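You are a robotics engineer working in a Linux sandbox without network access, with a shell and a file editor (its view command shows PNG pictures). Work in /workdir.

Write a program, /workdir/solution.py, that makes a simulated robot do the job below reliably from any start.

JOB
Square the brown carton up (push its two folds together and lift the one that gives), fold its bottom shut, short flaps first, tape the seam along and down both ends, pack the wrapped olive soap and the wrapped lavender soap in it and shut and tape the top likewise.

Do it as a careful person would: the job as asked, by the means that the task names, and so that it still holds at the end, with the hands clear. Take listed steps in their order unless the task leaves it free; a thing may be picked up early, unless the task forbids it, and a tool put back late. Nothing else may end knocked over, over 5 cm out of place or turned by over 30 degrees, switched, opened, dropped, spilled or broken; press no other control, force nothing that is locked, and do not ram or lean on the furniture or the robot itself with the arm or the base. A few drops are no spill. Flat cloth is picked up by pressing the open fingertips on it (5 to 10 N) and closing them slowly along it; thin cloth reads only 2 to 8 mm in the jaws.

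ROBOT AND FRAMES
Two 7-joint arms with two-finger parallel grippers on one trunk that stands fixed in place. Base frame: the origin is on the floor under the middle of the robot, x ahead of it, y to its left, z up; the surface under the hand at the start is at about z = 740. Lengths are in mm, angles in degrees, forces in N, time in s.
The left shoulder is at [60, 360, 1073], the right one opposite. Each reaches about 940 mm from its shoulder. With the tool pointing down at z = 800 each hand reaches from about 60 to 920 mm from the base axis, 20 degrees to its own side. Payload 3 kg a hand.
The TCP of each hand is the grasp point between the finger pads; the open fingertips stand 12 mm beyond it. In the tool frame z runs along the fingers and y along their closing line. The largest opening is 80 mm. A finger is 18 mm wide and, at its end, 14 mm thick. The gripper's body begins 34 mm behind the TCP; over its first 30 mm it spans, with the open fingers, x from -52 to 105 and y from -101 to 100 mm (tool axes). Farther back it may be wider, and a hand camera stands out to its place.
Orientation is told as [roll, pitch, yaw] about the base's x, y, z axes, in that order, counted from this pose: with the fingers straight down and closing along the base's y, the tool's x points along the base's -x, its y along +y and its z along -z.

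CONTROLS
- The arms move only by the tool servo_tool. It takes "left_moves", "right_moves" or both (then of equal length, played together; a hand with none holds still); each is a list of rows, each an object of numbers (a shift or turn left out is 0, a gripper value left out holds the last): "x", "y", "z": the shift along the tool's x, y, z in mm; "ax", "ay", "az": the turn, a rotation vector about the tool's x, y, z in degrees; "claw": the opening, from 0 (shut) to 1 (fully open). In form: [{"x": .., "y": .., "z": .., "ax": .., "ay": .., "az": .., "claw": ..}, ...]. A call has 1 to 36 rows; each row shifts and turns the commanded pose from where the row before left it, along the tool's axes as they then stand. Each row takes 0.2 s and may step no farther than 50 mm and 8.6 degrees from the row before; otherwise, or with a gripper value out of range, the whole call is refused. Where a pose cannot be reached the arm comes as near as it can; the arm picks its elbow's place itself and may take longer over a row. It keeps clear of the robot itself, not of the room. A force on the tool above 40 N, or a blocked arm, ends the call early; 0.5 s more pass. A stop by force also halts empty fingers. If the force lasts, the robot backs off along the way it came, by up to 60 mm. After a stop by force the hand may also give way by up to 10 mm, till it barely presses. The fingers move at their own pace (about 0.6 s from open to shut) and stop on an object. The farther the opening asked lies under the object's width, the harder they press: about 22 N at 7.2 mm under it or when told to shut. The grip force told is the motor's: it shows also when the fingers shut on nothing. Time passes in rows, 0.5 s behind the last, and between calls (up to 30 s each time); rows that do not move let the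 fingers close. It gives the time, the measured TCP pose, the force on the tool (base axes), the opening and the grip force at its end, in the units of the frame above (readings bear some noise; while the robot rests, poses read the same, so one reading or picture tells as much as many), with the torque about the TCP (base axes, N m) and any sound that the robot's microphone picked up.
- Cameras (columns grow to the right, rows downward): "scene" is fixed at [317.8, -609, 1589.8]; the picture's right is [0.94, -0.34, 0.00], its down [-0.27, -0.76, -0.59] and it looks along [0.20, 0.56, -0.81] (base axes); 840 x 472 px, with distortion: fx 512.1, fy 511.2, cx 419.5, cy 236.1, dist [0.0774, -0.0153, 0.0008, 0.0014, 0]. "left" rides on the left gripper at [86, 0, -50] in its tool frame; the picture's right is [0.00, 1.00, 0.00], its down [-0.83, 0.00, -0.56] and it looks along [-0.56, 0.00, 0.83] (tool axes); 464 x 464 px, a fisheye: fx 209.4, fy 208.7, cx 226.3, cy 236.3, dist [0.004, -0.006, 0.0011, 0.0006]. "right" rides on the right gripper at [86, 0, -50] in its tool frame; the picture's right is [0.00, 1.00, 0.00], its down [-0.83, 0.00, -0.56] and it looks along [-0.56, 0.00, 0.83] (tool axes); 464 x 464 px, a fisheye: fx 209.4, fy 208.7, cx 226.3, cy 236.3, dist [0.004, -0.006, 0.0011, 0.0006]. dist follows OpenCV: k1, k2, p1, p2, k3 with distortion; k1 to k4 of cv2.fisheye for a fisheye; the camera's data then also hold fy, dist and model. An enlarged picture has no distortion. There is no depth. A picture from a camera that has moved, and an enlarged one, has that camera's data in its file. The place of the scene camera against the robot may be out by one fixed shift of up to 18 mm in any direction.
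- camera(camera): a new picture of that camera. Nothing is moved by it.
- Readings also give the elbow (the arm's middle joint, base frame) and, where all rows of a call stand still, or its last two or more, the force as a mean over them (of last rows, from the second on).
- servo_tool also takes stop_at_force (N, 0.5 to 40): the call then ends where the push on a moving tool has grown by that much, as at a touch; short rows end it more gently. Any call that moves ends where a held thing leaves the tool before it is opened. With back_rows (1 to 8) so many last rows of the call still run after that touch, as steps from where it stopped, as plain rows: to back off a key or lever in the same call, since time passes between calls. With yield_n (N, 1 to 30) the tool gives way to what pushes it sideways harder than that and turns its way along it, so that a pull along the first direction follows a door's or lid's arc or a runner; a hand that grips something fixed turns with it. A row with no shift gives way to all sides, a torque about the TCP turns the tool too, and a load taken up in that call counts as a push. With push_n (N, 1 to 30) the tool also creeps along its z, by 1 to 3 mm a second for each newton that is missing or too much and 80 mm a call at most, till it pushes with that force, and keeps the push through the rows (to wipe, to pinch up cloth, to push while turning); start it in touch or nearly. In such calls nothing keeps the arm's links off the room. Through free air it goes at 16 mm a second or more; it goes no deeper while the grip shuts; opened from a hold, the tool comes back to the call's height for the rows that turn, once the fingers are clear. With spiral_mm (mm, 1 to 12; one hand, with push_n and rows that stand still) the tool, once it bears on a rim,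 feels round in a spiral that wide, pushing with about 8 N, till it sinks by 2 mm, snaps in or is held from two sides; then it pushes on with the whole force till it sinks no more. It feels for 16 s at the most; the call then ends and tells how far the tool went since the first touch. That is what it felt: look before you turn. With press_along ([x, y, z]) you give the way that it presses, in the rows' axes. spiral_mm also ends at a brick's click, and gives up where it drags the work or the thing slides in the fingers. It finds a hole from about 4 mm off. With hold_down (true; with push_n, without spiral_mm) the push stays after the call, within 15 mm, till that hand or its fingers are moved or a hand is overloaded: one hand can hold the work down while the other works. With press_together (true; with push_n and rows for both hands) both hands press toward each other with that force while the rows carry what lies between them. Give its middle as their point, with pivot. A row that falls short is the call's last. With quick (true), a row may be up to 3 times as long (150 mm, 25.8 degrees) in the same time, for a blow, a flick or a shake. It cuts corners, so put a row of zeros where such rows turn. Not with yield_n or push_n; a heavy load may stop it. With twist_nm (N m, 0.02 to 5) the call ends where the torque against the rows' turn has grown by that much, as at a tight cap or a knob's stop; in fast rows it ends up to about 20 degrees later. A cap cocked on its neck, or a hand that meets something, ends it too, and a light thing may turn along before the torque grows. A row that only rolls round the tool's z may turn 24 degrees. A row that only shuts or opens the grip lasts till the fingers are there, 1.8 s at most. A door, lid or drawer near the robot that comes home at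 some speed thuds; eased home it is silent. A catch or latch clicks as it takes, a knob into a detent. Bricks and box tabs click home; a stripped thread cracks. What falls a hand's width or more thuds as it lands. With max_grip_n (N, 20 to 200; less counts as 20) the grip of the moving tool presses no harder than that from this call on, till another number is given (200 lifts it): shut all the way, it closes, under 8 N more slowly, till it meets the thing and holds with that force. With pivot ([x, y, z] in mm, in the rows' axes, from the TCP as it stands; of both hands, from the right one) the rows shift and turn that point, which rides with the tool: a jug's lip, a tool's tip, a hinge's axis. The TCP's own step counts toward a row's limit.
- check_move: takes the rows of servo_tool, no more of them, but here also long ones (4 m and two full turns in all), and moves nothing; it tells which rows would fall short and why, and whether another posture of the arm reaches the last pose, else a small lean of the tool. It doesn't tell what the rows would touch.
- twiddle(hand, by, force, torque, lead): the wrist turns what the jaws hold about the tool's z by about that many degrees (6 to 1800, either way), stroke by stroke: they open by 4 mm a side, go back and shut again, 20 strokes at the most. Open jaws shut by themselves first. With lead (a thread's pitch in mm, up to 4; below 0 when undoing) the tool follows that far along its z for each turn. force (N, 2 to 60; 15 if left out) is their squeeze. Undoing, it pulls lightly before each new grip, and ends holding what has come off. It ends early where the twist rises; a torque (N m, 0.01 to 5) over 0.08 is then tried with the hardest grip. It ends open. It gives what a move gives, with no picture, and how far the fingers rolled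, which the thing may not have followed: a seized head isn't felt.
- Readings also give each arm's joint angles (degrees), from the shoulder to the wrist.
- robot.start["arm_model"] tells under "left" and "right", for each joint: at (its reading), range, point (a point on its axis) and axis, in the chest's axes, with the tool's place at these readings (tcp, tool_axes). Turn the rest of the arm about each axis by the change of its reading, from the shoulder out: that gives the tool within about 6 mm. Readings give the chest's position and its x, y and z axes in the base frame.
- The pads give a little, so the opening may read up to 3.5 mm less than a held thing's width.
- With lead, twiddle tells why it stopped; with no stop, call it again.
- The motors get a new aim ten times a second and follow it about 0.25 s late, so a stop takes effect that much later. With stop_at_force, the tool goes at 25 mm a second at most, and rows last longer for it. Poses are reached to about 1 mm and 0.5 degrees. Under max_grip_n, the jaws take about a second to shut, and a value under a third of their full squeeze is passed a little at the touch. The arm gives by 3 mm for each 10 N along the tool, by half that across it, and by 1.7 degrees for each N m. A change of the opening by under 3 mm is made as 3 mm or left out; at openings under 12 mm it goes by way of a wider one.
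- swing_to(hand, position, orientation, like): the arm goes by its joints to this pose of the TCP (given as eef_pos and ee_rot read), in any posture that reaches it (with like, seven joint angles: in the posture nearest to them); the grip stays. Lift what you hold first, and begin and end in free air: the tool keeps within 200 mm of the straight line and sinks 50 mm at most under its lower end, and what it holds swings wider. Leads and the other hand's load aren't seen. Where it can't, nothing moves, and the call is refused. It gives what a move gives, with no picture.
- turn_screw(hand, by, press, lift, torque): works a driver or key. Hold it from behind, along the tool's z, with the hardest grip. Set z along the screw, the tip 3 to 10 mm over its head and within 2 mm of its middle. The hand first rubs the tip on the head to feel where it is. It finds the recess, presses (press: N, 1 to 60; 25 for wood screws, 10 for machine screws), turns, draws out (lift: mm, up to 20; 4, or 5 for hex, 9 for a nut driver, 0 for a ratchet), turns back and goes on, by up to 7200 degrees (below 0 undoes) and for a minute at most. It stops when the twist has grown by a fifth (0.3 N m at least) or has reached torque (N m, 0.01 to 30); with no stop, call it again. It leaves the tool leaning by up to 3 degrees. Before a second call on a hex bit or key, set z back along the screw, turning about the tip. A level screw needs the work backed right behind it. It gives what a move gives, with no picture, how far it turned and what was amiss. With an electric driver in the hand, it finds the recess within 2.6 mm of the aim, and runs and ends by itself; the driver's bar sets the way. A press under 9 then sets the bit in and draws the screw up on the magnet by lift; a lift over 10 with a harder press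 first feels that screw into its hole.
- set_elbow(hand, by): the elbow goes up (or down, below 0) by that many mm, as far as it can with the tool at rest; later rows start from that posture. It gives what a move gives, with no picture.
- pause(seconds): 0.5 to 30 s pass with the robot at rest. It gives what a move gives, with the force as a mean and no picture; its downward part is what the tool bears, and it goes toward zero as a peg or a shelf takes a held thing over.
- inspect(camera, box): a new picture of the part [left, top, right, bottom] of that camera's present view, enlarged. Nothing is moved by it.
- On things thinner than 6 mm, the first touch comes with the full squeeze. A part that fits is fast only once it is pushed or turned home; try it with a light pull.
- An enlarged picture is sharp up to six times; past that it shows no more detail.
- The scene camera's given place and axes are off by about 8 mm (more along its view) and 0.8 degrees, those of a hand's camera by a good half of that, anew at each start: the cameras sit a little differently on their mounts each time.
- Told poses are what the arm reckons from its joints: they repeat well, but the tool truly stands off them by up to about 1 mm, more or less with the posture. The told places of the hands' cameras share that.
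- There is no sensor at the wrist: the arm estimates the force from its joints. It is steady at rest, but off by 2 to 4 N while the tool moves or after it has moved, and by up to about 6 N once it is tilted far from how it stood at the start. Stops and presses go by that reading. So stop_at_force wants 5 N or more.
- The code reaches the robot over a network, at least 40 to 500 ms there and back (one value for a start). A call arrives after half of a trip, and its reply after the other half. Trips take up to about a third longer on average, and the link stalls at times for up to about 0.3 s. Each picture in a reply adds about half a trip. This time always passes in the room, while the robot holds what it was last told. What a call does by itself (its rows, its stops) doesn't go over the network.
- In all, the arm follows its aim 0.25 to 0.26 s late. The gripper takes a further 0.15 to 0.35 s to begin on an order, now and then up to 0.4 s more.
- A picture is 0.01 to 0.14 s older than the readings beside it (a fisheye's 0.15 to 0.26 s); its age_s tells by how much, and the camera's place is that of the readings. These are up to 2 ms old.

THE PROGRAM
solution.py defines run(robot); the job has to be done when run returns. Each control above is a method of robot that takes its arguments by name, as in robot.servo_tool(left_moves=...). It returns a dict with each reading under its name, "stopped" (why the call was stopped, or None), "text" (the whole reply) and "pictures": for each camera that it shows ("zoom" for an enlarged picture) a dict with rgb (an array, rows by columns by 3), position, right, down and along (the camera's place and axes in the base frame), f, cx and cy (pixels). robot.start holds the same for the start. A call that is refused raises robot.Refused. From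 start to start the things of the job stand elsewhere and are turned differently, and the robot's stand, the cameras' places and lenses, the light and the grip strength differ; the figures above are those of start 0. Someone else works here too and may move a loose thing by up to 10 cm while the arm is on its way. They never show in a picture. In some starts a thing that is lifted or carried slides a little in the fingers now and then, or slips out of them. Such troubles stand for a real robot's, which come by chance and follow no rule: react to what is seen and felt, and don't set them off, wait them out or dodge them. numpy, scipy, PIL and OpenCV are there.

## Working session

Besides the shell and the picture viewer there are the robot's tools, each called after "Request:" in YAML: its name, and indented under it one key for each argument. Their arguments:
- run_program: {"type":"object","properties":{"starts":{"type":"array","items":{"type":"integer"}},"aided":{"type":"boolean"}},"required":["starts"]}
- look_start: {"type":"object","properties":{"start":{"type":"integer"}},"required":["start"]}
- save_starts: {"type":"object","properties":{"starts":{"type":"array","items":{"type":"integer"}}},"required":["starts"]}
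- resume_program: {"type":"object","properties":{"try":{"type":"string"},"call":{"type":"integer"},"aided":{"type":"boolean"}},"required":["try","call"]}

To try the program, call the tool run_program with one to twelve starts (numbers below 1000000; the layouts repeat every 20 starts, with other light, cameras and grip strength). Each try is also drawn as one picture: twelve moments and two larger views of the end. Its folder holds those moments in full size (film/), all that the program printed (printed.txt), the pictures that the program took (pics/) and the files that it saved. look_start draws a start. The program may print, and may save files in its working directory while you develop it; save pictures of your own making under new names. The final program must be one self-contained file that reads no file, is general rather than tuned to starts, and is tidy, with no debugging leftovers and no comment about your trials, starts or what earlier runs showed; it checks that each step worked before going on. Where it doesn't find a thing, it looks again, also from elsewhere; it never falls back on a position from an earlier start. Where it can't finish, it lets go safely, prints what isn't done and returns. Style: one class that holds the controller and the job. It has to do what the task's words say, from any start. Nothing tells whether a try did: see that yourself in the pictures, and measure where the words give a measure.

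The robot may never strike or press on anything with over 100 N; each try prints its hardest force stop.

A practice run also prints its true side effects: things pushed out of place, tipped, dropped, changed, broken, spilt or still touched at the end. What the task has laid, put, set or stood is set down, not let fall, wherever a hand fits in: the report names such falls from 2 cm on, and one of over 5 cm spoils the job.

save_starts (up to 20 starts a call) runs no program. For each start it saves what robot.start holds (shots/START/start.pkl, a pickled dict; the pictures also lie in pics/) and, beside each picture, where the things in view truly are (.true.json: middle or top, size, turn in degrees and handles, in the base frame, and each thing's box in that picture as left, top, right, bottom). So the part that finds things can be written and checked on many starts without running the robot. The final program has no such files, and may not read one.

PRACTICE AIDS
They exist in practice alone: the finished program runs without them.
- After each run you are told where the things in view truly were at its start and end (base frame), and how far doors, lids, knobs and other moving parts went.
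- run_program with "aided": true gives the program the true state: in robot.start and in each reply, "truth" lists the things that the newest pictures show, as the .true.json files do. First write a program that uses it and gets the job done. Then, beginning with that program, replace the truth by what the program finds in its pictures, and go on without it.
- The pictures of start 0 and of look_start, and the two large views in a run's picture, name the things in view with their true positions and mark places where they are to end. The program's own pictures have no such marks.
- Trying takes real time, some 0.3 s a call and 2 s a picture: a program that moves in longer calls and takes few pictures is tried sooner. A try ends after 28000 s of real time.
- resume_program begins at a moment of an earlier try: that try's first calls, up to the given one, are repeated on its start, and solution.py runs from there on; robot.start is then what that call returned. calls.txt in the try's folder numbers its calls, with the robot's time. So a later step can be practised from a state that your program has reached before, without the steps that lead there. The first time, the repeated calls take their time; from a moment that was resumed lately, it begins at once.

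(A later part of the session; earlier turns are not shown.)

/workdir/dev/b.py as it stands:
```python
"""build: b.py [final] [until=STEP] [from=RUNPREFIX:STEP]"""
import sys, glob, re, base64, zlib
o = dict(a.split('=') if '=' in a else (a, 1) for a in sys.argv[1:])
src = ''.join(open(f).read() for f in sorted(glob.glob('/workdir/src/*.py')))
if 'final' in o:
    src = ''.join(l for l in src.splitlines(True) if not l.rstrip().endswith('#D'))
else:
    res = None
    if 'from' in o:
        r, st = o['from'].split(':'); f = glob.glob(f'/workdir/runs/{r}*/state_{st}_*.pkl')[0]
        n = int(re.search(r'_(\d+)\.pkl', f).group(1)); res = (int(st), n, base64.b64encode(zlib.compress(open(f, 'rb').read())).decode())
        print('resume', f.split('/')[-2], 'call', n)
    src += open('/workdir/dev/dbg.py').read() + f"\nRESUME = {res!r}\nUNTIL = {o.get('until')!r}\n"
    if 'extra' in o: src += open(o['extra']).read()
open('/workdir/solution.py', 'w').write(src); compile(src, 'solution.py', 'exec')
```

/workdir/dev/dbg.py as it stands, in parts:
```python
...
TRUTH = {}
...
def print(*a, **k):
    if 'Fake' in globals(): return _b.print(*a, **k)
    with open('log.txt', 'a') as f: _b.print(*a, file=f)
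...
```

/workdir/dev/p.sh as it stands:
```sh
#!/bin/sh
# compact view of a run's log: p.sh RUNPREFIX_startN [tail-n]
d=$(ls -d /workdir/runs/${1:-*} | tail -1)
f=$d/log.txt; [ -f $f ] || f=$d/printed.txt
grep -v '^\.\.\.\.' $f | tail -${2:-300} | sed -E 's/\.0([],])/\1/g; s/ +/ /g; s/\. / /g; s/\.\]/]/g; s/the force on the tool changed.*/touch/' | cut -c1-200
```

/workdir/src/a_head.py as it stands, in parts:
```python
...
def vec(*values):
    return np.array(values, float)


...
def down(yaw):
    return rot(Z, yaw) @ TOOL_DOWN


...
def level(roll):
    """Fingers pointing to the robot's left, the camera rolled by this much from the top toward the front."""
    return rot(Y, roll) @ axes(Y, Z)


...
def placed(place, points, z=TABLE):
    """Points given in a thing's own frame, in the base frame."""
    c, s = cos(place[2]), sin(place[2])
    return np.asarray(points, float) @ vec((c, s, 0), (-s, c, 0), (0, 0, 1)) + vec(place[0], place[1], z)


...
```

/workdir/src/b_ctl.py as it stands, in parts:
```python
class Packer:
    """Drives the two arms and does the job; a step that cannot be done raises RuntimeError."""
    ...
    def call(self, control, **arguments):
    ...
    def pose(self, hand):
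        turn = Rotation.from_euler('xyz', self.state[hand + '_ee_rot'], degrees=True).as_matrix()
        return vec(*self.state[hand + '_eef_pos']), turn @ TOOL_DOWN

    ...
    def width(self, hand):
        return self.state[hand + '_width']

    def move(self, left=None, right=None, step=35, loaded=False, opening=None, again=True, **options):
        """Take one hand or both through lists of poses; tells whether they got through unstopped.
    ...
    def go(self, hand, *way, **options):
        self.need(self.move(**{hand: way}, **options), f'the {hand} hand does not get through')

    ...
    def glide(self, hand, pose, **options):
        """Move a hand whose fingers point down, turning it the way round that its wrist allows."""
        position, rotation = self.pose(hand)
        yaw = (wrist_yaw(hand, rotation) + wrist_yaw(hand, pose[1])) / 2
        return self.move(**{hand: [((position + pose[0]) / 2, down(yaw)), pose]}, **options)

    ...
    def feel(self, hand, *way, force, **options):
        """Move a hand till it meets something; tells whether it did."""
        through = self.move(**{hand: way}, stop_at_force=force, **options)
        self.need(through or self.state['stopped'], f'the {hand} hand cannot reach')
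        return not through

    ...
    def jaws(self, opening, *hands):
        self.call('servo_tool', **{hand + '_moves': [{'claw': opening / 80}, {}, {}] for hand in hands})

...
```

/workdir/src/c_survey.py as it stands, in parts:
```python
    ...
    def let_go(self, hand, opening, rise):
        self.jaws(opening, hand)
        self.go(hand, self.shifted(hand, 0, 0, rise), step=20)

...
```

```bash
cd /workdir && for r in 047_start0 047_start13 048_start13 048_start6; do echo == $r; sh dev/p.sh $r 14; cat runs/$r/printed.txt | tail -3; done; for x in "047_start0 14[4-9]" "047_start13 14[4-9]" "048_start13 15[3-7]" "048_start6 1(69|70|71)"; do set -- $x; echo $1; grep -E "^$2 " runs/$1/q.txt | cut -d' ' -f1-3,16-; done
```

```text
== 047_start0
olive [424.8 319.3 -0.2 40 ] [425 320 180]
park olive [424.8 319.3 -0.2 40 ] [424.8 319.3 -0.2]
 STOP 235 stopped in row 26 (left hand): touch
[235|499s] set 745.8 51.8 C [556, 7, 794] y-178.0 t90 W88 b:90,90,89,88 t:0,0,-40,-43 FL [ 1 -0 -4] FR [-1 1 -0]
inside [547.3 77 -87 40 ] {'name': 'wrapped olive soap', 'centre': [550, 80, 765], 'size': [120, 52, 40], 'yaw': 93, 'tilt': 1, 'foot_top_z': [743, 786]}
elbow l [ 550 242 1064] q[-91 32 107 130 -19 57 -63] r [ 550 -78 1063] q[ 14 0 12 121 17 53 -73]
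 >> 243 left hand out of reach, approached as far as the arm can: row 1
elbow l [ 551 240 1064] q[-110 15 122 130 2 55 -78] r [ 550 -78 1063] q[ 14 0 12 122 17 53 -73]
[246] standing [550.4 81 2.4 -39.3 -2.1] 0.89 err [ 0.4 -2 0.4] W88 b:90,90,89,88 t:0,0,-40,-43
lavender [ 694.1 319.3 -180.1 40 ] [696 320 180]
park lavender [ 694.1 319.3 -180.1 40 ] [ 694.1 319.3 -180.1]
 >> 252 left hand out of reach, approached as far as the arm can: row 2 (row 2: joint 3, 7 at its end (1 is at the shoulder); short by 11.0 mm and 1.0 degrees)
FAILED the left hand does not get through ['pack', 'pack_soap', 'pick_soap', 'go', 'need']
q l [719 319 874] q[-155 -32 164 119 44 2 -210] r [ 550 -278 1063] q[ 4 -8 0 130 18 58 -95]
FAILED the left hand does not get through
== 047_start13
[226] standing [535.3 85.8 -0.2 -42.9 -2.2] 0.96 err [-0.7 -0.7 -0.2] W88 b:90,90,89,89 t:0,-0,-40,-43
olive [502.3 422.1 0 40 ] [503 420 0]
park olive [502.3 422.1 0 40 ] [502.3 422.1 0 ]
 >> 238 the left forearm leant on something, up to 45 N
 STOP 238 stopped in row 26 (left hand): the arm was blocked (forearm on something ou FL [-1 1 -0] FR [ 1 0 -1]
[238|424s] set 753.5 51.9 C [538, 9, 792] y180.0 t88 W88 b:90,90,89,89 t:0,2,-40,-43 FL [-1 1 -0] FR [ 1 0 -1]
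 >> 240 the left forearm leant on something, up to 13 N
inside [538.1 79.3 -90.9 40 ] {'name': 'wrapped olive soap', 'centre': [538, 78, 765], 'size': [120, 52, 40], 'yaw': -91, 'tilt': 1, 'foot_top_z': [743, 786]}
[248] standing [536 86.5 0.2 -42 -2.1] 0.91 err [-0 0 0.2] W88 b:90,90,89,89 t:0,2,-40,-43
lavender [ 740.1 322.2 -180.4 40 ] [739 319 0]
park lavender [ 740.1 322.2 -180.4 40 ] [ 740.1 322.2 -180.4]
 >> 254 left hand out of reach, approached as far as the arm can: row 3 (row 3: joint 3, 7 at its end (1 is at the shoulder); short by 12.0 mm and 1.0 degrees)
FAILED the left hand does not get through ['pack', 'pack_soap', 'pick_soap', 'go', 'need']
q l [765 321 844] q[-157 -41 164 108 43 6 -209] r [ 536 -274 1063] q[ 17 -11 -11 133 15 57 -92]
FAILED the left hand does not get through
== 048_start13
[124|214s] stroked C [542, 18, 866] y1.0 t90 W89 b:145,144,-40,-39 t:0,-0,0,1 FL [-2 0 6] FR [2 1 2]
[126|215s] creased C [542, 17, 871] y2.0 t90 W89 b:168,169,-40,-39 t:0,-0,0,1 FL [-4 -0 1] FR [ 6 0 -3]
[133] standing [539.9 94.4 1.9 -39.6 0.9] 0.95 err [ 0.4 0.4 -0.1] W88 b:88,89,-40,-39 t:0,-0,0,1
== 8 fold_short_flaps call 133
[135|233s] long C [540, 19, 866] y2.0 t90 W87 b:90,90,90,90 t:0,-0,-0,1 FL [-4 3 11] FR [-0 -5 7]
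[142] standing [538.7 96.2 1.5 45 2.4] 0.96 err [-0.8 0.7 -0.5] W87 b:90,90,45,45 t:0,-0,-0,1
== 9 fold_long_flaps call 142
[146|249s] held C [538, 18, 866] y2.0 t90 W87 b:90,90,88,88 t:0,-0,0,1 FL [ 1 -0 12] FR [ 1 1 -1]
gun [ 641.4 -485.8 10.3] [ 639 -486 10]
grip 22.1
 >> 156 heard: thud
 STOP 156 stopped in row 22 (right hand): the held thing left the tool; the commanded FL [-0 1 8] FR [ 2 1 -1]
FAILED the right hand does not get through ['_t', 'tape', '_r', 'roll_tape', 'go', 'need']
q l [ 454 93 1032] q[ 32 -12 3 139 -3 48 38] r [ 610 -509 998] q[ -9 8 -6 119 1 52 -25]
FAILED the right hand does not get through
== 048_start6
== 9 fold_long_flaps call 143
[147|240s] held C [549, 2, 866] y3.0 t90 W87 b:90,90,88,88 t:0,-0,1,0 FL [-1 -0 12] FR [-0 0 0]
gun [ 691.2 -486.3 10.2] [ 689 -486 10]
grip 19.6
q l [463 72 933] q[ 36 2 0 140 -5 34 44] r [ 738 87 1168] q[ 8 41 21 72 85 66 67]
[158] start true [159.8 0.8 74.9] in-hand [1.5 1 0 ] turn 0.3 pitch 0.8 FR [ 0 -1 -9] FL [-1 -1 10] w 22.0 
[162] far wall 12 true [126.7 -3.1 -52.3] in-hand [-0.8 9.7 -0.5] turn 2.9 pitch 0.1 FR [ 5 -1 -8] FL [-2 -1 10] w 22.8 
[164] far wall 17 true [127.5 -2.8 -53.6] in-hand [-1.7 15.7 -0.3] turn 4.9 pitch -0.1 FR [ 5 -1 -10] FL [-2 -1 10] w 23.2 
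[166] far wall 22 true [128.5 -1.9 -53.7] in-hand [-2 21 0.1] turn 6.7 pitch 0.6 FR [ 5 -0 -11] FL [-3 -1 10] w 23.9 
[168] far wall 27 true [125.4 -2.6 -54.1] in-hand [-1.8 22.7 0.1] turn 7.3 pitch 0.5 FR [ 5 0 -10] FL [-3 -1 11] w 24.3 
 >> 171 heard: thud
 STOP 171 stopped in row 6 (right hand): the held thing left the tool; the commanded FL [-1 -1 1] FR [ 1 2 -2]
FAILED the right hand does not get through ['_t', 'tape', 'return_gun', 'go', 'need']
q l [ 462 73 1029] q[ 35 -8 1 136 -4 49 42] r [ 699 -260 1096] q[-13 36 7 76 55 105 42]
FAILED the right hand does not get through
047_start0
047_start13
048_start13
153 servo 261.3 r [607, -510, 769] [-11, 34, -4, 122, 6, 25, -30] 22
155 servo 264.6 r [609, -511, 1018] [-9, 7, -7, 118, 0, 56, -26] 22
156 servo 270.0 r [735, 52, 1168] [7, 36, 17, 79, 89, 68, 64] 0
157 servo 272.4 r [765, -198, 1228] [-12, 33, 11, 76, 83, 92, 72] 0
048_start6
169 servo 275.4 r [712, -166, 1116] [-11, 30, 12, 94, 82, 90, 57] 22
170 servo 276.8 r [713, -166, 1116] [-11, 30, 12, 94, 82, 90, 57] 22
171 servo 278.5 r [699, -260, 1096] [-13, 36, 7, 76, 55, 105, 42] 0grep: runs/047_start0/q.txt: No such file or directory
grep: runs/047_start13/q.txt: No such file or directory
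```

```bash
cd /workdir && for r in 047_start0 047_start13; do grep -E "^ *14[5-7]\b" runs/$r/calls.txt | cut -c1-400; done; grep -n "grip" runs/04[5-8]*/log.txt | cut -c1-100
```

```text
145 298.9 s servo_tool
146 299.3 s camera
147 302.3 s servo_tool
145 254.5 s servo_tool
146 254.6 s camera
147 256.6 s servo_tool
runs/046_start1/log.txt:70:grip 41.7
runs/046_start10/log.txt:64:grip 41.2
runs/046_start12/log.txt:63:grip 27.9
runs/046_start19/log.txt:58:grip 37.7
runs/046_start3/log.txt:59:grip 28.1
runs/046_start8/log.txt:59:grip 30.8
runs/047_start0/log.txt:62:grip 22.1
runs/047_start0/log.txt:65:grip 21.9
runs/047_start10/log.txt:61:grip 41.0
runs/047_start10/log.txt:114:grip 40.9
runs/047_start13/log.txt:59:grip 21.9
runs/047_start13/log.txt:62:grip 22.0
runs/047_start2/log.txt:62:grip 38.8
runs/047_start5/log.txt:62:grip 27.7
runs/048_start0/log.txt:59:grip 22.1
runs/048_start13/log.txt:58:grip 22.1
runs/048_start19/log.txt:62:grip 38.4
runs/048_start4/log.txt:63:grip 29.4
runs/048_start6/log.txt:59:grip 19.6
runs/048_start7/log.txt:63:grip 29.9
```

```bash
cd /workdir && for r in 047_start0 048_start13; do echo == $r; grep -A14 "def pick_gun" runs/$r/solution.py; grep "^GUN_GRIP" runs/$r/solution.py; done; sed -n 58,72p runs/047_start0/log.txt | cut -c1-250; sed -n 56,70p runs/047_start13/log.txt | cut -c1-250; for r in 046_start12 048_start4 048_start6 048_start7; do echo == $r;  grep -B4 -A4 "held thing" runs/$r/log.txt | head -9| cut -c1-200; done
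```

```text
== 047_start0
    def pick_gun(self):
        for _ in range(4):
            self.gun = self.search('right', self.find_gun, self.gun, ahead=70)
            print('gun', self.gun, dbg_true('red tape gun'))  #D
            self.go('right', self.gun_grip(self.gun, 70), opening=60)
            if not self.feel('right', self.gun_grip(self.gun), force=12, step=5):
                self.jaws(0, 'right')
                print('grip', self.state['right_grip_force']); self.call('camera', camera='right')  #D
                if 17 < self.width('right') < 27 and self.move(right=[self.gun_grip(self.gun, 250)], step=20):
                    self.gun_slip = 0.0
                    return
            self.let_go('right', 60, 150)
        raise RuntimeError('the tape gun cannot be picked up')

    def return_gun(self):
GUN_GRIP, GUN_ROLLER = (-36.0, -17.0, 29.0), (141.3, -50.3, 26.0)
== 048_start13
    def pick_gun(self):
        for _ in range(4):
            self.gun = self.search('right', self.find_gun, self.gun, ahead=70)
            print('gun', self.gun, dbg_true('red tape gun'))  #D
            self.go('right', self.gun_grip(self.gun, 70), opening=60)
            if not self.feel('right', self.gun_grip(self.gun), force=12, step=5):
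                self.jaws(0, 'right')
                print('grip', self.state['right_grip_force']); self.call('camera', camera='right')  #D
                if 17 < self.width('right') < 27 and self.move(right=[self.gun_grip(self.gun, 250)], step=20):
                    self.gun_slip = 0.0
                    return
            self.let_go('right', 60, 150)
        raise RuntimeError('the tape gun cannot be picked up')

    def return_gun(self):
GUN_GRIP, GUN_ROLLER = (-36.0, -17.0, 29.0), (141.3, -50.3, 26.0)
[135] standing [548.9  89.    2.3  46.2   3.1] 0.9 err [-0.1  0.   0.3] Wnan b:91,92,47,47 t:0,0,1,1
== 9 fold_long_flaps call 135
[138|285s] held C [549.0, 12.0, 866.0] y2.0 t90 Wnan b:91,92,89,89 t:0,0,1,1 FL [-1.  0. 12.] FR [-2. -0. -2.]
gun [ 541.3 -585.4   10.3] [ 539. -586.   10.]
grip 22.1
   STOP 147 stopped in row 7 (right hand): the held thing left the tool; the commanded  FL [-1.  0.  7.] FR [ 0.  1. -2.]
gun [ 537.3 -597.3    7.5] [ 535. -597.    7.]
grip 21.9
q l [464.  84. 934.] q[-16   2  51 141  -7  34  42] r [ 742.   93. 1170.] q[14 41 12 70 91 68 67]
[159] start true [162.1   1.4  77. ] in-hand [1.3 0.3 1.1] turn 0.4 pitch 0.5 FR [-1. -1. -8.] FL [-0. -1.  8.] w 21.8
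[162] far wall true [126.2  -0.5 -68.8] in-hand [-0.6  9.8  0.7] turn 3.3 pitch 0.4 FR [ 4. -0. -6.] FL [-0.  0.  8.] w 22.8
   >> 163 heard: rip, rip
   STOP 164 stopped in row 7 (right hand): the force on the tool changed by as much as  FL [ 1. -0.  1.] FR [-1.  1. -4.]
[165] touch 1.5 true [102.9  -0.9  16. ] in-hand [ 0.8  0.  -0.2] turn -0.0 pitch -0.2 FR [-1.  1. -4.] FL [ 1. -0.  1.] w 22.1 rip
   >> 166 heard: rip, rip
== 9 fold_long_flaps call 135
[138|243s] held C [539.0, 15.0, 866.0] y1.0 t90 W88 b:90,90,89,89 t:0,-0,0,1 FL [-2. -1. 13.] FR [ 1. -1. -1.]
gun [ 639.6 -484.3   10.5] [ 639. -486.   10.]
grip 21.9
   STOP 147 stopped in row 6 (right hand): the held thing left the tool; the commanded  FL [-2. -1.  9.] FR [ 0.  0. -1.]
gun [ 623.2 -504.4    8.2] [ 623. -506.    8.]
grip 22.0
q l [453.  90. 935.] q[-54 -56  88 138  65  62  -7] r [ 731.   92. 1166.] q[ 29  38 -10  76 104  74  66]
[162] start true [160.9  -0.1  71. ] in-hand [-0.1  1.1 -1. ] turn 0.4 pitch 0.7 FR [ 2. -2. -5.] FL [-0. -0. 10.] w 22.0
[165] far wall true [128.9  -3.6 -70.3] in-hand [-3.  12.6 -1.7] turn 4.0 pitch -0.1 FR [ 5.  0. -5.] FL [-1. -0. 10.] w 22.9
   STOP 167 stopped in row 7 (right hand): the force on the tool changed by as much as  FL [ 1. -1.  4.] FR [ 0.  1. -4.]
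[168] touch 3.6 true [102.7  -1.4  15.1] in-hand [-2.2 -0.2 -0.3] turn -0.2 pitch 0.6 FR [ 0.  1. -4.] FL [ 1. -1.  4.] w 22.0 rip
   >> 169 heard: rip, rip
[170] mid true [21.5  0.7 15.5] in-hand [-1.8  0.9 -0.3] turn 0.3 pitch 1.0 FR [1. 0. 2.] FL [0. 0. 3.] w 22.0 rip
   >> 173 heard: rip, rip, rip
== 046_start12
olive [424.5 319.4  -0.2  40. ] [425. 320.  -1.]
park olive [424.5 319.4  -0.2  40. ] [424.5 319.4  -0.2]
lavender [633.8  19.8 -43.   40. ] [634.  20. 136.]
park lavender [633.8  19.8 -43.   40. ] [ 695.  320. -180.]
   STOP 38 stopped in row 20 (left hand): the held thing left the tool; the commanded  FL [-0.  1. -1.] FR [-2.  1. -3.]
  lavender grades [79. 71.]
lavender [691.1 311.9   5.9  40. ] [692. 312.   5.]
park lavender [691.1 311.9   5.9  40. ] [ 695.  320. -180.]
lavender [ 692.9  321.3 -180.6   40. ] [694. 320. 178.]
== 048_start4
lavender [756.2 223.2 -90.1  40. ] [755. 221.  90.]
park lavender [756.2 223.2 -90.1  40. ] [756.2 223.2 -90.1]
olive [557.7 168.2  28.8  40. ] [ 557.  168. -151.]
park olive [557.7 168.2  28.8  40. ] [455. 300. -90.]
   STOP 38 stopped in row 12 (left hand): the held thing left the tool; the commanded  FL [-1. -4. -2.] FR [0. 0. 0.]
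olive [501.  242.5 -37.2  40. ] [501. 241. 143.]
park olive [501.  242.5 -37.2  40. ] [455. 300. -90.]
   STOP 54 stopped in row 4 (left hand): the force on the tool changed by as much as w FL [-1. -1. -4.] FR [-1.  1.  0.]
olive [456.3 303.  -90.   40. ] [455. 301.  90.]
== 048_start6
spot [570.  80.   0.] leaflet None
== 1 survey call 13
lavender [751.2 185.  -69.9  40. ] [751. 186. 110.]
park lavender [751.2 185.  -69.9  40. ] [710. 390. -40.]
   STOP 22 stopped in row 10 (left hand): the held thing left the tool; the commanded  FL [ 1. -2.  1.] FR [ 1. -2. -0.]
lavender [719.4 347.  -45.4  40. ] [719. 348. 134.]
park lavender [719.4 347.  -45.4  40. ] [719.4 347.  -45.4]
olive [ 512.5  222.8 -120.6   40. ] [ 513.  224. -121.]
park olive [ 512.5  222.8 -120.6   40. ] [515. 410.   0.]
== 048_start7
spot [560.  90.   0.] leaflet None
== 1 survey call 13
lavender [565.1  72.  -33.4  40. ] [564.  72. -34.]
park lavender [565.1  72.  -33.4  40. ] [425. 320.   0.]
   STOP 21 stopped in row 4 (left hand): the held thing left the tool; the commanded p FL [ 1. -0. -1.] FR [0. 1. 2.]
lavender [564.3  73.7 -32.4  40. ] [564.  73. -33.]
park lavender [564.3  73.7 -32.4  40. ] [425. 320.   0.]
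   STOP 34 stopped in row 4 (left hand): the force on the tool changed by as much as w FL [ 1. -2. -2.] FR [0. 1. 1.]
lavender [425.4 322.    0.3  40. ] [424. 320.   0.]
```

```bash
cd /workdir && for d in runs/04[4-8]_*; do f=$d/log.txt; [ -f $f ] || f=$d/printed.txt; echo "$(basename $d): $(python3 - $f <<'E'
import sys,re
out=[]
for l in open(sys.argv[1]):
    if l.startswith('park'):
        a=re.findall(r'\[([^\]]*)\]',l); a=[x.split()[:2] for x in a]
        if a[0]!=a[1]: out.append('soap')
    if l.startswith('grip'): out.append('gun'+l.split()[1])
    if 'held thing' in l: out.append('LOST')
    if l.startswith('inside'): out.append('packed')
print(' '.join(out))
E
)"; done
```

```text
044_start1: soap soap
044_start3: soap soap
044_start8: soap soap
045_start1: 
046_start1: soap soap gun41.7
046_start10: soap soap gun41.2
046_start12: soap soap LOST soap gun27.9
046_start19: soap soap gun37.7
046_start3: soap soap gun28.1
046_start8: soap soap gun30.8
047_start0: soap soap gun22.1 LOST gun21.9 packed
047_start10: soap soap gun41.0 soap packed packed gun40.9
047_start13: soap soap gun21.9 LOST gun22.0 packed
047_start2: soap soap gun38.8 packed
047_start4: soap soap
047_start5: soap soap soap gun27.7 packed
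048_start0: soap soap gun22.1
048_start13: soap soap gun22.1 LOST
048_start19: soap soap soap gun38.4
048_start4: soap soap LOST soap gun29.4
048_start6: soap LOST soap gun19.6 LOST
048_start7: soap LOST soap soap gun29.9
```

```bash
cd /workdir
cat > tmp/x_grip.py <<'E'

def _w(c):
    def truth():
        TRUTH.pop('red tape gun', None); c.call('camera', camera='scene'); return TRUTH.get('red tape gun')
    def inhand(tag, u):
        g = truth(); p, R = c.pose('right')
        if not g: return tag + ' unseen'
        a, b = vec(*g['centre']), vec(*g['handles'][0]); d = R.T @ (a - b)
        return f"{tag} c{(R.T @ (a - p)).round()} turn {math.degrees(math.atan2(d[1], -d[0])) - 10.1:.0f} pitch {math.degrees(math.atan2(d[2], -d[0])):.0f} w{c.width('right')}"
    g = truth(); home = vec(*g['centre'][:2], g['yaw']); print(g)
    for k, u in enumerate((-36, -33, -39, -36, -33, -39)):
        g = truth()
        if not g: print('unseen'); return
        place = vec(*g['centre'][:2], g['yaw'])
        if g.get('tilt', 0) > 20: print('flipped', g); return
        def grip(place, h=0): return placed(place, (u, -17, 29)) + Z * h, down(place[2])
        c.glide('right', grip(place, 120), opening=60); c.go('right', grip(place, 20)); c.go('right', grip(place), step=5)
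        c.jaws(0, 'right'); s = f"u {u} F {c.state['right_grip_force']}"
        ok = c.move(right=[grip(place, 250)], step=20)
        s += inhand(' | lifted', u)
        up = (vec(600, -330, 1130), level(0))
        if ok: ok = c.move(right=[up, (vec(600, -200, 1130), level(0))]); s += inhand(' | up', u)
        if ok: ok = c.move(right=[up, grip(home, 280), grip(home, 25)]); s += inhand(' | back', u)
        if ok: c.feel('right', grip(home, -1), force=10, step=5)
        print(s, 'OK' if ok else 'LOST', round(c.state['clock']))
        c.let_go('right', 60, 100)
Packer.work = _w
E
python3 dev/b.py extra=tmp/x_grip.py
```

```text
(no output)
```

Request:
run_program:
  starts: [0,13,6,12,7,10]
  aided: true

```text
start 0: the program crashed; ended at 1 s after 1 calls; force stops 0; side effects: none; picture: runs/049_start0/film.png
truly, at the start (base frame, mm): brown carton middle [425.0, -111.0, 742.0], turned -85.0 degrees; wrapped olive soap middle [424.0, 80.0, 760.0], turned 91.0 degrees; brown carton inside top [381.0, -115.0, 818.0], turned -85.0 degrees; wrapped lavender soap middle [569.0, 51.0, 760.0], turned -17.0 degrees; brown carton back top flap middle [528.0, -252.0, 751.0], turned to 0.0 degrees (shut 90.0, open 0.0); brown carton right top flap middle [527.0, -287.0, 744.0], turned to -0.0 degrees (shut 90.0, open 0.0); brown carton back wall middle [439.0, -260.0, 751.0], turned to 178.0 degrees (shut 90.0, open 0.0); brown carton right wall middle [442.0, -295.0, 744.0], turned to 2.0 degrees (shut 90.0, open 0.0); brown carton front top flap middle [514.0, -102.0, 742.0], turned to 0.0 degrees (shut 90.0, open 0.0); brown carton left top flap middle [507.0, -68.0, 748.0], turned to 0.0 degrees (shut 90.0, open 0.0); brown carton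 back bottom flap middle [351.0, -268.0, 751.0], turned to 0.0 degrees (shut 90.0, open 0.0); brown carton left wall middle [422.0, -76.0, 748.0], turned to 2.0 degrees (shut 90.0, open 0.0); brown carton right bottom flap middle [358.0, -303.0, 744.0], turned to -0.0 degrees (shut 90.0, open 0.0); brown carton front bottom flap middle [337.0, -119.0, 742.0], turned to 0.0 degrees (shut 90.0, open 0.0); brown carton left bottom flap middle [338.0, -83.0, 748.0], turned to 0.0 degrees (shut 90.0, open 0.0); leaflet middle [916.0, -199.0, 873.0], turned -92.0 degrees
truly, at the end (base frame, mm): brown carton middle [425.0, -111.0, 742.0], turned -85.0 degrees; wrapped olive soap middle [424.0, 80.0, 760.0], turned 91.0 degrees; brown carton inside top [381.0, -115.0, 818.0], turned -85.0 degrees; wrapped lavender soap middle [569.0, 51.0, 760.0], turned -17.0 degrees; brown carton back top flap middle [528.0, -252.0, 751.0], turned to 0.0 degrees (shut 90.0, open 0.0); brown carton right top flap middle [527.0, -287.0, 744.0], turned to -0.0 degrees (shut 90.0, open 0.0); brown carton back wall middle [439.0, -260.0, 751.0], turned to 178.0 degrees (shut 90.0, open 0.0); brown carton right wall middle [442.0, -295.0, 744.0], turned to 2.0 degrees (shut 90.0, open 0.0); brown carton front top flap middle [514.0, -102.0, 742.0], turned to 0.0 degrees (shut 90.0, open 0.0); brown carton left top flap middle [507.0, -68.0, 748.0], turned to 0.0 degrees (shut 90.0, open 0.0); brown carton back bottom flap middle [351.0, -268.0, 751.0], turned to 0.0 degrees (shut 90.0, open 0.0); brown carton left wall middle [422.0, -76.0, 748.0], turned to 2.0 degrees (shut 90.0, open 0.0); brown carton right bottom flap middle [358.0, -303.0, 744.0], turned to -0.0 degrees (shut 90.0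, open 0.0); brown carton front bottom flap middle [337.0, -119.0, 742.0], turned to 0.0 degrees (shut 90.0, open 0.0); brown carton left bottom flap middle [338.0, -83.0, 748.0], turned to 0.0 degrees (shut 90.0, open 0.0); leaflet middle [916.0, -199.0, 873.0], turned -92.0 degrees
truly, parts that move: brown carton back top flap turns from 90 (shut) to 0 (open) degrees: 0 at the start, 0 to 0 on the way, 0 at the end; brown carton right top flap turns from 90 (shut) to 0 (open) degrees: -0 at the start, -0 to -0 on the way, -0 at the end; brown carton back wall turns from 90 (shut) to 0 (open) degrees: 178 at the start, 178 to 178 on the way, 178 at the end; brown carton right wall turns from 90 (shut) to 0 (open) degrees: 2 at the start, 2 to 2 on the way, 2 at the end; brown carton front top flap turns from 90 (shut) to 0 (open) degrees: 0 at the start, 0 to 0 on the way, 0 at the end; brown carton left top flap turns from 90 (shut) to 0 (open) degrees: 0 at the start, 0 to 0 on the way, 0 at the end; brown carton back bottom flap turns from 90 (shut) to 0 (open) degrees: 0 at the start, 0 to 0 on the way, 0 at the end; brown carton left wall turns from 90 (shut) to 0 (open) degrees: 2 at the start, 2 to 2 on the way, 2 at the end
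Traceback (most recent call last):
  File "solution.py", line 1112, in run
    Packer(robot).work()
    ~~~~~~~~~~~~~~~~~~^^
  File "solution.py", line 1240, in _w
    g = truth(); home = vec(*g['centre'][:2], g['yaw']); print(g)
                             ~^^^^^^^^^^
TypeError: 'NoneType' object is not subscriptable

start 13: the program ran to its end; ended at 159 s after 85 calls; force stops 0; side effects: none; picture: runs/049_start13/film.png
truly, at the start (base frame, mm): brown carton middle [653.0, -86.0, 742.0], turned -80.0 degrees; wrapped olive soap middle [493.0, 187.0, 760.0], turned -162.0 degrees; brown carton inside top [609.0, -93.0, 818.0], turned -80.0 degrees; wrapped lavender soap middle [734.0, 190.0, 760.0], turned 34.0 degrees; brown carton back bottom flap middle [591.0, -249.0, 751.0], turned to 0.0 degrees (shut 90.0, open 0.0); brown carton front bottom flap middle [565.0, -101.0, 742.0], turned to 0.0 degrees (shut 90.0, open 0.0); brown carton left bottom flap middle [563.0, -66.0, 748.0], turned to 0.0 degrees (shut 90.0, open 0.0); brown carton back wall middle [679.0, -233.0, 751.0], turned to 178.0 degrees (shut 90.0, open 0.0); brown carton left wall middle [647.0, -51.0, 748.0], turned to 2.0 degrees (shut 90.0, open 0.0); brown carton right bottom flap middle [601.0, -283.0, 744.0], turned to -0.0 degrees (shut 90.0, open 0.0); brown carton right wall middle [685.0, -268.0, 744.0], turned to 2.0 degrees (shut 90.0, open 0.0); brown carton back top flap middle [766.0, -218.0, 751.0], turned to 0.0 degrees (shut 90.0, open 0.0); brown carton front top flap middle [740.0, -70.0, 742.0], turned to 0.0 degrees (shut 90.0, open 0.0); brown carton left top flap middle [730.0, -36.0, 748.0], turned to 0.0 degrees (shut 90.0, open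 0.0); brown carton right top flap middle [768.0, -253.0, 744.0], turned to -0.0 degrees (shut 90.0, open 0.0); red tape gun middle [639.0, -486.0, 769.0], turned 10.0 degrees
truly, at the end (base frame, mm): brown carton middle [653.0, -86.0, 742.0], turned -80.0 degrees; wrapped olive soap middle [493.0, 187.0, 760.0], turned -162.0 degrees; brown carton inside top [609.0, -93.0, 818.0], turned -80.0 degrees; wrapped lavender soap middle [734.0, 190.0, 760.0], turned 34.0 degrees; red tape gun middle [639.0, -486.0, 769.0], turned 10.0 degrees; brown carton right bottom flap middle [601.0, -283.0, 744.0], turned to -0.0 degrees (shut 90.0, open 0.0); brown carton right wall middle [685.0, -268.0, 744.0], turned to 2.0 degrees (shut 90.0, open 0.0); brown carton back bottom flap middle [591.0, -249.0, 751.0], turned to 0.0 degrees (shut 90.0, open 0.0); brown carton back wall middle [679.0, -233.0, 751.0], turned to 178.0 degrees (shut 90.0, open 0.0); brown carton right top flap middle [768.0, -253.0, 744.0], turned to -0.0 degrees (shut 90.0, open 0.0); brown carton back top flap middle [766.0, -218.0, 751.0], turned to 0.0 degrees (shut 90.0, open 0.0); brown carton front bottom flap middle [565.0, -101.0, 742.0], turned to 0.0 degrees (shut 90.0, open 0.0)
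truly, parts that move: brown carton back bottom flap turns from 90 (shut) to 0 (open) degrees: 0 at the start, 0 to 0 on the way, 0 at the end; brown carton front bottom flap turns from 90 (shut) to 0 (open) degrees: 0 at the start, 0 to 0 on the way, 0 at the end; brown carton left bottom flap turns from 90 (shut) to 0 (open) degrees: 0 at the start, 0 to 0 on the way, 0 at the end; brown carton back wall turns from 90 (shut) to 0 (open) degrees: 178 at the start, 178 to 178 on the way, 178 at the end; brown carton left wall turns from 90 (shut) to 0 (open) degrees: 2 at the start, 2 to 2 on the way, 2 at the end; brown carton right bottom flap turns from 90 (shut) to 0 (open) degrees: -0 at the start, -0 to -0 on the way, -0 at the end; brown carton right wall turns from 90 (shut) to 0 (open) degrees: 2 at the start, 2 to 2 on the way, 2 at the end; brown carton back top flap turns from 90 (shut) to 0 (open) degrees: 0 at the start, 0 to 0 on the way, 0 at the end

start 6: the program ran to its end; ended at 135 s after 76 calls; force stops 0; side effects: none; picture: runs/049_start6/film.png
truly, at the start (base frame, mm): brown carton middle [649.0, -23.0, 742.0], turned -90.0 degrees; wrapped olive soap middle [513.0, 224.0, 760.0], turned -121.0 degrees; brown carton inside top [604.0, -23.0, 818.0], turned -90.0 degrees; wrapped lavender soap middle [751.0, 186.0, 760.0], turned 110.0 degrees; brown carton back wall middle [649.0, -173.0, 751.0], turned to 178.0 degrees (shut 90.0, open 0.0); brown carton back top flap middle [738.0, -173.0, 751.0], turned to 0.0 degrees (shut 90.0, open 0.0); brown carton right wall middle [649.0, -209.0, 744.0], turned to 2.0 degrees (shut 90.0, open 0.0); brown carton right top flap middle [734.0, -208.0, 744.0],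 turned to -0.0 degrees (shut 90.0, open 0.0); brown carton back bottom flap middle [560.0, -173.0, 751.0], turned to 0.0 degrees (shut 90.0, open 0.0); brown carton right bottom flap middle [564.0, -209.0, 744.0], turned to -0.0 degrees (shut 90.0, open 0.0); brown carton front top flap middle [738.0, -23.0, 742.0], turned to 0.0 degrees (shut 90.0, open 0.0); brown carton left wall middle [649.0, 12.0, 748.0], turned to 2.0 degrees (shut 90.0, open 0.0); brown carton left top flap middle [734.0, 12.0, 748.0], turned to 0.0 degrees (shut 90.0, open 0.0); brown carton front bottom flap middle [560.0, -24.0, 742.0], turned to 0.0 degrees (shut 90.0, open 0.0); brown carton left bottom flap middle [564.0, 12.0, 748.0], turned to 0.0 degrees (shut 90.0, open 0.0); red tape gun middle [689.0, -486.0, 769.0], turned 10.0 degrees
truly, at the end (base frame, mm): brown carton middle [660.0, -16.0, 742.0], turned -95.0 degrees; wrapped olive soap middle [513.0, 224.0, 760.0], turned -121.0 degrees; brown carton inside top [615.0, -13.0, 818.0], turned -95.0 degrees; wrapped lavender soap middle [751.0, 186.0, 760.0], turned 110.0 degrees; red tape gun middle [690.0, -486.0, 769.0], turned 10.0 degrees; brown carton right wall middle [645.0, -201.0, 744.0], turned to 2.0 degrees (shut 90.0, open 0.0); brown carton right top flap middle [730.0, -207.0, 744.0], turned to 0.1 degrees (shut 90.0, open 0.0); brown carton right bottom flap middle [560.0, -194.0, 744.0], turned to -0.0 degrees (shut 90.0, open 0.0); brown carton back wall middle [648.0, -165.0, 751.0], turned to 178.0 degrees (shut 90.0, open 0.0); brown carton back top flap middle [736.0, -172.0, 751.0], turned to 0.3 degrees (shut 90.0, open 0.0); brown carton back bottom flap middle [559.0, -159.0, 751.0], turned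 to 0.4 degrees (shut 90.0, open 0.0); brown carton left bottom flap middle [578.0, 26.0, 748.0], turned to 0.3 degrees (shut 90.0, open 0.0); brown carton left wall middle [662.0, 19.0, 748.0], turned to 2.0 degrees (shut 90.0, open 0.0)
truly, parts that move: brown carton back wall turns from 90 (shut) to 0 (open) degrees: 178 at the start, 178 to 178 on the way, 178 at the end; brown carton back top flap turns from 90 (shut) to 0 (open) degrees: 0 at the start, 0 to 0.3 on the way, 0.3 at the end; brown carton right wall turns from 90 (shut) to 0 (open) degrees: 2 at the start, 2 to 2 on the way, 2 at the end; brown carton right top flap turns from 90 (shut) to 0 (open) degrees: -0 at the start, -0 to 0.1 on the way, 0.1 at the end; brown carton back bottom flap turns from 90 (shut) to 0 (open) degrees: 0 at the start, 0 to 0.4 on the way, 0.4 at the end; brown carton right bottom flap turns from 90 (shut) to 0 (open) degrees: -0 at the start, -0 to -0 on the way, -0 at the end; brown carton front top flap turns from 90 (shut) to 0 (open) degrees: 0 at the start, 0 to 0.2 on the way, 0.2 at the end; brown carton left wall turns from 90 (shut) to 0 (open) degrees: 2 at the start, 2 to 2 on the way, 2 at the end

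start 12: the program ran to its end; ended at 18 s after 11 calls; force stops 0; side effects: none; picture: runs/049_start12/film.png
truly, at the start (base frame, mm): brown carton middle [481.0, -221.0, 742.0], turned -87.0 degrees; wrapped olive soap middle [437.0, -49.0, 760.0], turned -1.0 degrees; brown carton inside top [437.0, -223.0, 818.0], turned -87.0 degrees; wrapped lavender soap middle [634.0, 20.0, 760.0], turned 136.0 degrees; brown carton back top flap middle [579.0, -365.0, 751.0], turned to 0.0 degrees (shut 90.0, open 0.0); brown carton back wall middle [490.0, -370.0, 751.0], turned to 178.0 degrees (shut 90.0, open 0.0); red tape gun middle [589.0, -586.0, 769.0], turned 10.0 degrees; brown carton back bottom flap middle [402.0, -376.0, 751.0], turned to 0.0 degrees (shut 90.0, open 0.0); brown carton front top flap middle [570.0, -215.0, 742.0], turned to 0.0 degrees (shut 90.0, open 0.0); brown carton left top flap middle [564.0, -180.0, 748.0], turned to 0.0 degrees (shut 90.0, open 0.0); brown carton left wall middle [479.0, -186.0, 748.0], turned to 2.0 degrees (shut 90.0, open 0.0); brown carton front bottom flap middle [393.0, -226.0, 742.0], turned to 0.0 degrees (shut 90.0, open 0.0); brown carton left bottom flap middle [395.0, -191.0, 748.0], turned to 0.0 degrees (shut 90.0, open 0.0); leaflet middle [878.0, -207.0, 873.0], turned -85.0 degrees
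truly, at the end (base frame, mm): brown carton middle [481.0, -221.0, 742.0], turned -87.0 degrees; wrapped olive soap middle [437.0, -49.0, 760.0], turned -1.0 degrees; brown carton inside top [437.0, -223.0, 818.0], turned -87.0 degrees; wrapped lavender soap middle [634.0, 20.0, 760.0], turned 136.0 degrees; red tape gun middle [595.0, -637.0, 786.0], turned 28.0 degrees; brown carton right wall middle [493.0, -406.0, 744.0], turned to 2.0 degrees (shut 90.0, open 0.0); brown carton back top flap middle [579.0, -365.0, 751.0], turned to 0.0 degrees (shut 90.0, open 0.0); brown carton back wall middle [490.0, -370.0, 751.0], turned to 178.0 degrees (shut 90.0, open 0.0); brown carton left wall middle [479.0, -186.0, 748.0], turned to 2.0 degrees (shut 90.0, open 0.0); brown carton right bottom flap middle [408.0, -410.0, 744.0], turned to -0.0 degrees (shut 90.0, open 0.0); brown carton left top flap middle [564.0, -180.0, 748.0], turned to 0.0 degrees (shut 90.0, open 0.0); brown carton left bottom flap middle [395.0, -191.0, 748.0], turned to 0.0 degrees (shut 90.0, open 0.0); brown carton back bottom flap middle [402.0, -376.0, 751.0], turned to 0.0 degrees (shut 90.0, open 0.0); brown carton front top flap middle [570.0, -215.0, 742.0], turned to 0.0 degrees (shut 90.0, open 0.0); brown carton front bottom flap middle [393.0, -226.0, 742.0], turned to 0.0 degrees (shut 90.0, open 0.0)
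truly, parts that move: brown carton back top flap turns from 90 (shut) to 0 (open) degrees: 0 at the start, 0 to 0 on the way, 0 at the end; brown carton back wall turns from 90 (shut) to 0 (open) degrees: 178 at the start, 178 to 178 on the way, 178 at the end; brown carton back bottom flap turns from 90 (shut) to 0 (open) degrees: 0 at the start, 0 to 0 on the way, 0 at the end; brown carton front top flap turns from 90 (shut) to 0 (open) degrees: 0 at the start, 0 to 0 on the way, 0 at the end; brown carton left top flap turns from 90 (shut) to 0 (open) degrees: 0 at the start, 0 to 0 on the way, 0 at the end; brown carton left wall turns from 90 (shut) to 0 (open) degrees: 2 at the start, 2 to 2 on the way, 2 at the end; brown carton front bottom flap turns from 90 (shut) to 0 (open) degrees: 0 at the start, 0 to 0 on the way, 0 at the end; brown carton left bottom flap turns from 90 (shut) to 0 (open) degrees: 0 at the start, 0 to 0 on the way, 0 at the end

start 7: the program ran to its end; ended at 135 s after 77 calls; force stops 0; side effects: none; picture: runs/049_start7/film.png
truly, at the start (base frame, mm): brown carton middle [588.0, -140.0, 742.0], turned -61.0 degrees; wrapped olive soap middle [394.0, 98.0, 760.0], turned -108.0 degrees; brown carton inside top [549.0, -162.0, 818.0], turned -61.0 degrees; wrapped lavender soap middle [564.0, 72.0, 760.0], turned -34.0 degrees; brown carton front bottom flap middle [510.0, -183.0, 742.0], turned to 0.0 degrees (shut 90.0, open 0.0); brown carton back bottom flap middle [583.0, -314.0, 751.0], turned to 0.0 degrees (shut 90.0, open 0.0); brown carton left bottom flap middle [496.0, -151.0, 748.0], turned to 0.0 degrees (shut 90.0, open 0.0); brown carton right bottom flap middle [604.0, -343.0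, 744.0], turned to -0.0 degrees (shut 90.0, open 0.0); brown carton back wall middle [661.0, -271.0, 751.0], turned to 178.0 degrees (shut 90.0, open 0.0); brown carton left wall middle [571.0, -109.0, 748.0], turned to 2.0 degrees (shut 90.0, open 0.0); brown carton right wall middle [678.0, -302.0, 744.0], turned to 2.0 degrees (shut 90.0, open 0.0); brown carton left top flap middle [645.0, -68.0, 748.0], turned to 0.0 degrees (shut 90.0, open 0.0); brown carton front top flap middle [665.0, -97.0, 742.0], turned to 0.0 degrees (shut 90.0, open 0.0); brown carton back top flap middle [738.0, -228.0, 751.0], turned to 0.0 degrees (shut 90.0, open 0.0); brown carton right top flap middle [752.0, -260.0, 744.0], turned to -0.0 degrees (shut 90.0, open 0.0); red tape gun middle [539.0, -586.0, 769.0], turned 10.0 degrees
truly, at the end (base frame, mm): brown carton middle [588.0, -140.0, 742.0], turned -61.0 degrees; wrapped olive soap middle [394.0, 98.0, 760.0], turned -108.0 degrees; brown carton inside top [549.0, -162.0, 818.0], turned -61.0 degrees; wrapped lavender soap middle [564.0, 72.0, 760.0], turned -34.0 degrees; red tape gun middle [539.0, -585.0, 769.0], turned 10.0 degrees; brown carton right bottom flap middle [604.0, -343.0, 744.0], turned to -0.0 degrees (shut 90.0, open 0.0); brown carton back bottom flap middle [583.0, -314.0, 751.0], turned to 0.0 degrees (shut 90.0, open 0.0); brown carton back wall middle [661.0, -271.0, 751.0], turned to 178.0 degrees (shut 90.0, open 0.0); brown carton left top flap middle [645.0, -68.0, 748.0], turned to 0.0 degrees (shut 90.0, open 0.0); brown carton left wall middle [571.0, -109.0, 748.0], turned to 2.0 degrees (shut 90.0, open 0.0); brown carton front top flap middle [665.0, -97.0, 742.0], turned to 0.0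 degrees (shut 90.0, open 0.0); brown carton left bottom flap middle [496.0, -151.0, 748.0], turned to 0.0 degrees (shut 90.0, open 0.0); brown carton front bottom flap middle [510.0, -183.0, 742.0], turned to 0.0 degrees (shut 90.0, open 0.0)
truly, parts that move: brown carton front bottom flap turns from 90 (shut) to 0 (open) degrees: 0 at the start, 0 to 0 on the way, 0 at the end; brown carton back bottom flap turns from 90 (shut) to 0 (open) degrees: 0 at the start, 0 to 0 on the way, 0 at the end; brown carton left bottom flap turns from 90 (shut) to 0 (open) degrees: 0 at the start, 0 to 0 on the way, 0 at the end; brown carton right bottom flap turns from 90 (shut) to 0 (open) degrees: -0 at the start, -0 to -0 on the way, -0 at the end; brown carton back wall turns from 90 (shut) to 0 (open) degrees: 178 at the start, 178 to 178 on the way, 178 at the end; brown carton left wall turns from 90 (shut) to 0 (open) degrees: 2 at the start, 2 to 2 on the way, 2 at the end; brown carton right wall turns from 90 (shut) to 0 (open) degrees: 2 at the start, 2 to 2 on the way, 2 at the end; brown carton left top flap turns from 90 (shut) to 0 (open) degrees: 0 at the start, 0 to 0 on the way, 0 at the end

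start 10: the program ran to its end; ended at 155 s after 85 calls; force stops 0; side effects: none; picture: runs/049_start10/film.png
truly, at the start (base frame, mm): brown carton middle [629.0, -208.0, 742.0], turned -24.0 degrees; wrapped olive soap middle [597.0, 107.0, 760.0], turned -73.0 degrees; brown carton inside top [611.0, -249.0, 818.0], turned -24.0 degrees; wrapped lavender soap middle [708.0, 37.0, 760.0], turned -80.0 degrees; brown carton left bottom flap middle [563.0, -272.0, 748.0], turned to 0.0 degrees (shut 90.0, open 0.0); brown carton front bottom flap middle [593.0, -289.0, 742.0], turned to 0.0 degrees (shut 90.0, open 0.0); brown carton left wall middle [597.0, -194.0, 748.0], turned to 2.0 degrees (shut 90.0, open 0.0); brown carton back bottom flap middle [730.0, -350.0, 751.0], turned to 0.0 degrees (shut 90.0, open 0.0); brown carton left top flap middle [631.0, -116.0, 748.0], turned to 0.0 degrees (shut 90.0, open 0.0); brown carton front top flap middle [665.0, -127.0, 742.0], turned to 0.0 degrees (shut 90.0, open 0.0); brown carton back wall middle [766.0, -269.0, 751.0], turned to 178.0 degrees (shut 90.0, open 0.0); brown carton back top flap middle [802.0, -188.0, 751.0], turned to 0.0 degrees (shut 90.0, open 0.0); red tape gun middle [689.0, -636.0, 769.0], turned 10.0 degrees
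truly, at the end (base frame, mm): brown carton middle [629.0, -208.0, 742.0], turned -24.0 degrees; wrapped olive soap middle [597.0, 107.0, 760.0], turned -73.0 degrees; brown carton inside top [611.0, -249.0, 818.0], turned -24.0 degrees; wrapped lavender soap middle [708.0, 37.0, 760.0], turned -80.0 degrees; red tape gun middle [689.0, -635.0, 769.0], turned 10.0 degrees; brown carton left top flap middle [631.0, -116.0, 748.0], turned to 0.0 degrees (shut 90.0, open 0.0); brown carton back bottom flap middle [730.0, -350.0, 751.0], turned to 0.0 degrees (shut 90.0, open 0.0); brown carton right bottom flap middle [764.0, -361.0, 744.0], turned to -0.0 degrees (shut 90.0, open 0.0); brown carton front top flap middle [665.0, -127.0, 742.0], turned to 0.0 degrees (shut 90.0, open 0.0); brown carton front bottom flap middle [593.0, -289.0, 742.0], turned to 0.0 degrees (shut 90.0, open 0.0); brown carton left wall middle [597.0, -194.0, 748.0], turned to 2.0 degrees (shut 90.0, open 0.0); brown carton back top flap middle [802.0, -188.0, 751.0], turned to 0.0 degrees (shut 90.0, open 0.0); brown carton left bottom flap middle [563.0, -272.0, 748.0], turned to 0.0 degrees (shut 90.0, open 0.0); brown carton back wall middle [766.0, -269.0, 751.0], turned to 178.0 degrees (shut 90.0, open 0.0)
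truly, parts that move: brown carton left bottom flap turns from 90 (shut) to 0 (open) degrees: 0 at the start, 0 to 0 on the way, 0 at the end; brown carton front bottom flap turns from 90 (shut) to 0 (open) degrees: 0 at the start, 0 to 0 on the way, 0 at the end; brown carton left wall turns from 90 (shut) to 0 (open) degrees: 2 at the start, 2 to 2 on the way, 2 at the end; brown carton back bottom flap turns from 90 (shut) to 0 (open) degrees: 0 at the start, 0 to 0 on the way, 0 at the end; brown carton left top flap turns from 90 (shut) to 0 (open) degrees: 0 at the start, 0 to 0 on the way, 0 at the end; brown carton front top flap turns from 90 (shut) to 0 (open) degrees: 0 at the start, 0 to 0 on the way, 0 at the end; brown carton back wall turns from 90 (shut) to 0 (open) degrees: 178 at the start, 178 to 178 on the way, 178 at the end; brown carton back top flap turns from 90 (shut) to 0 (open) degrees: 0 at the start, 0 to 0 on the way, 0 at the end
```

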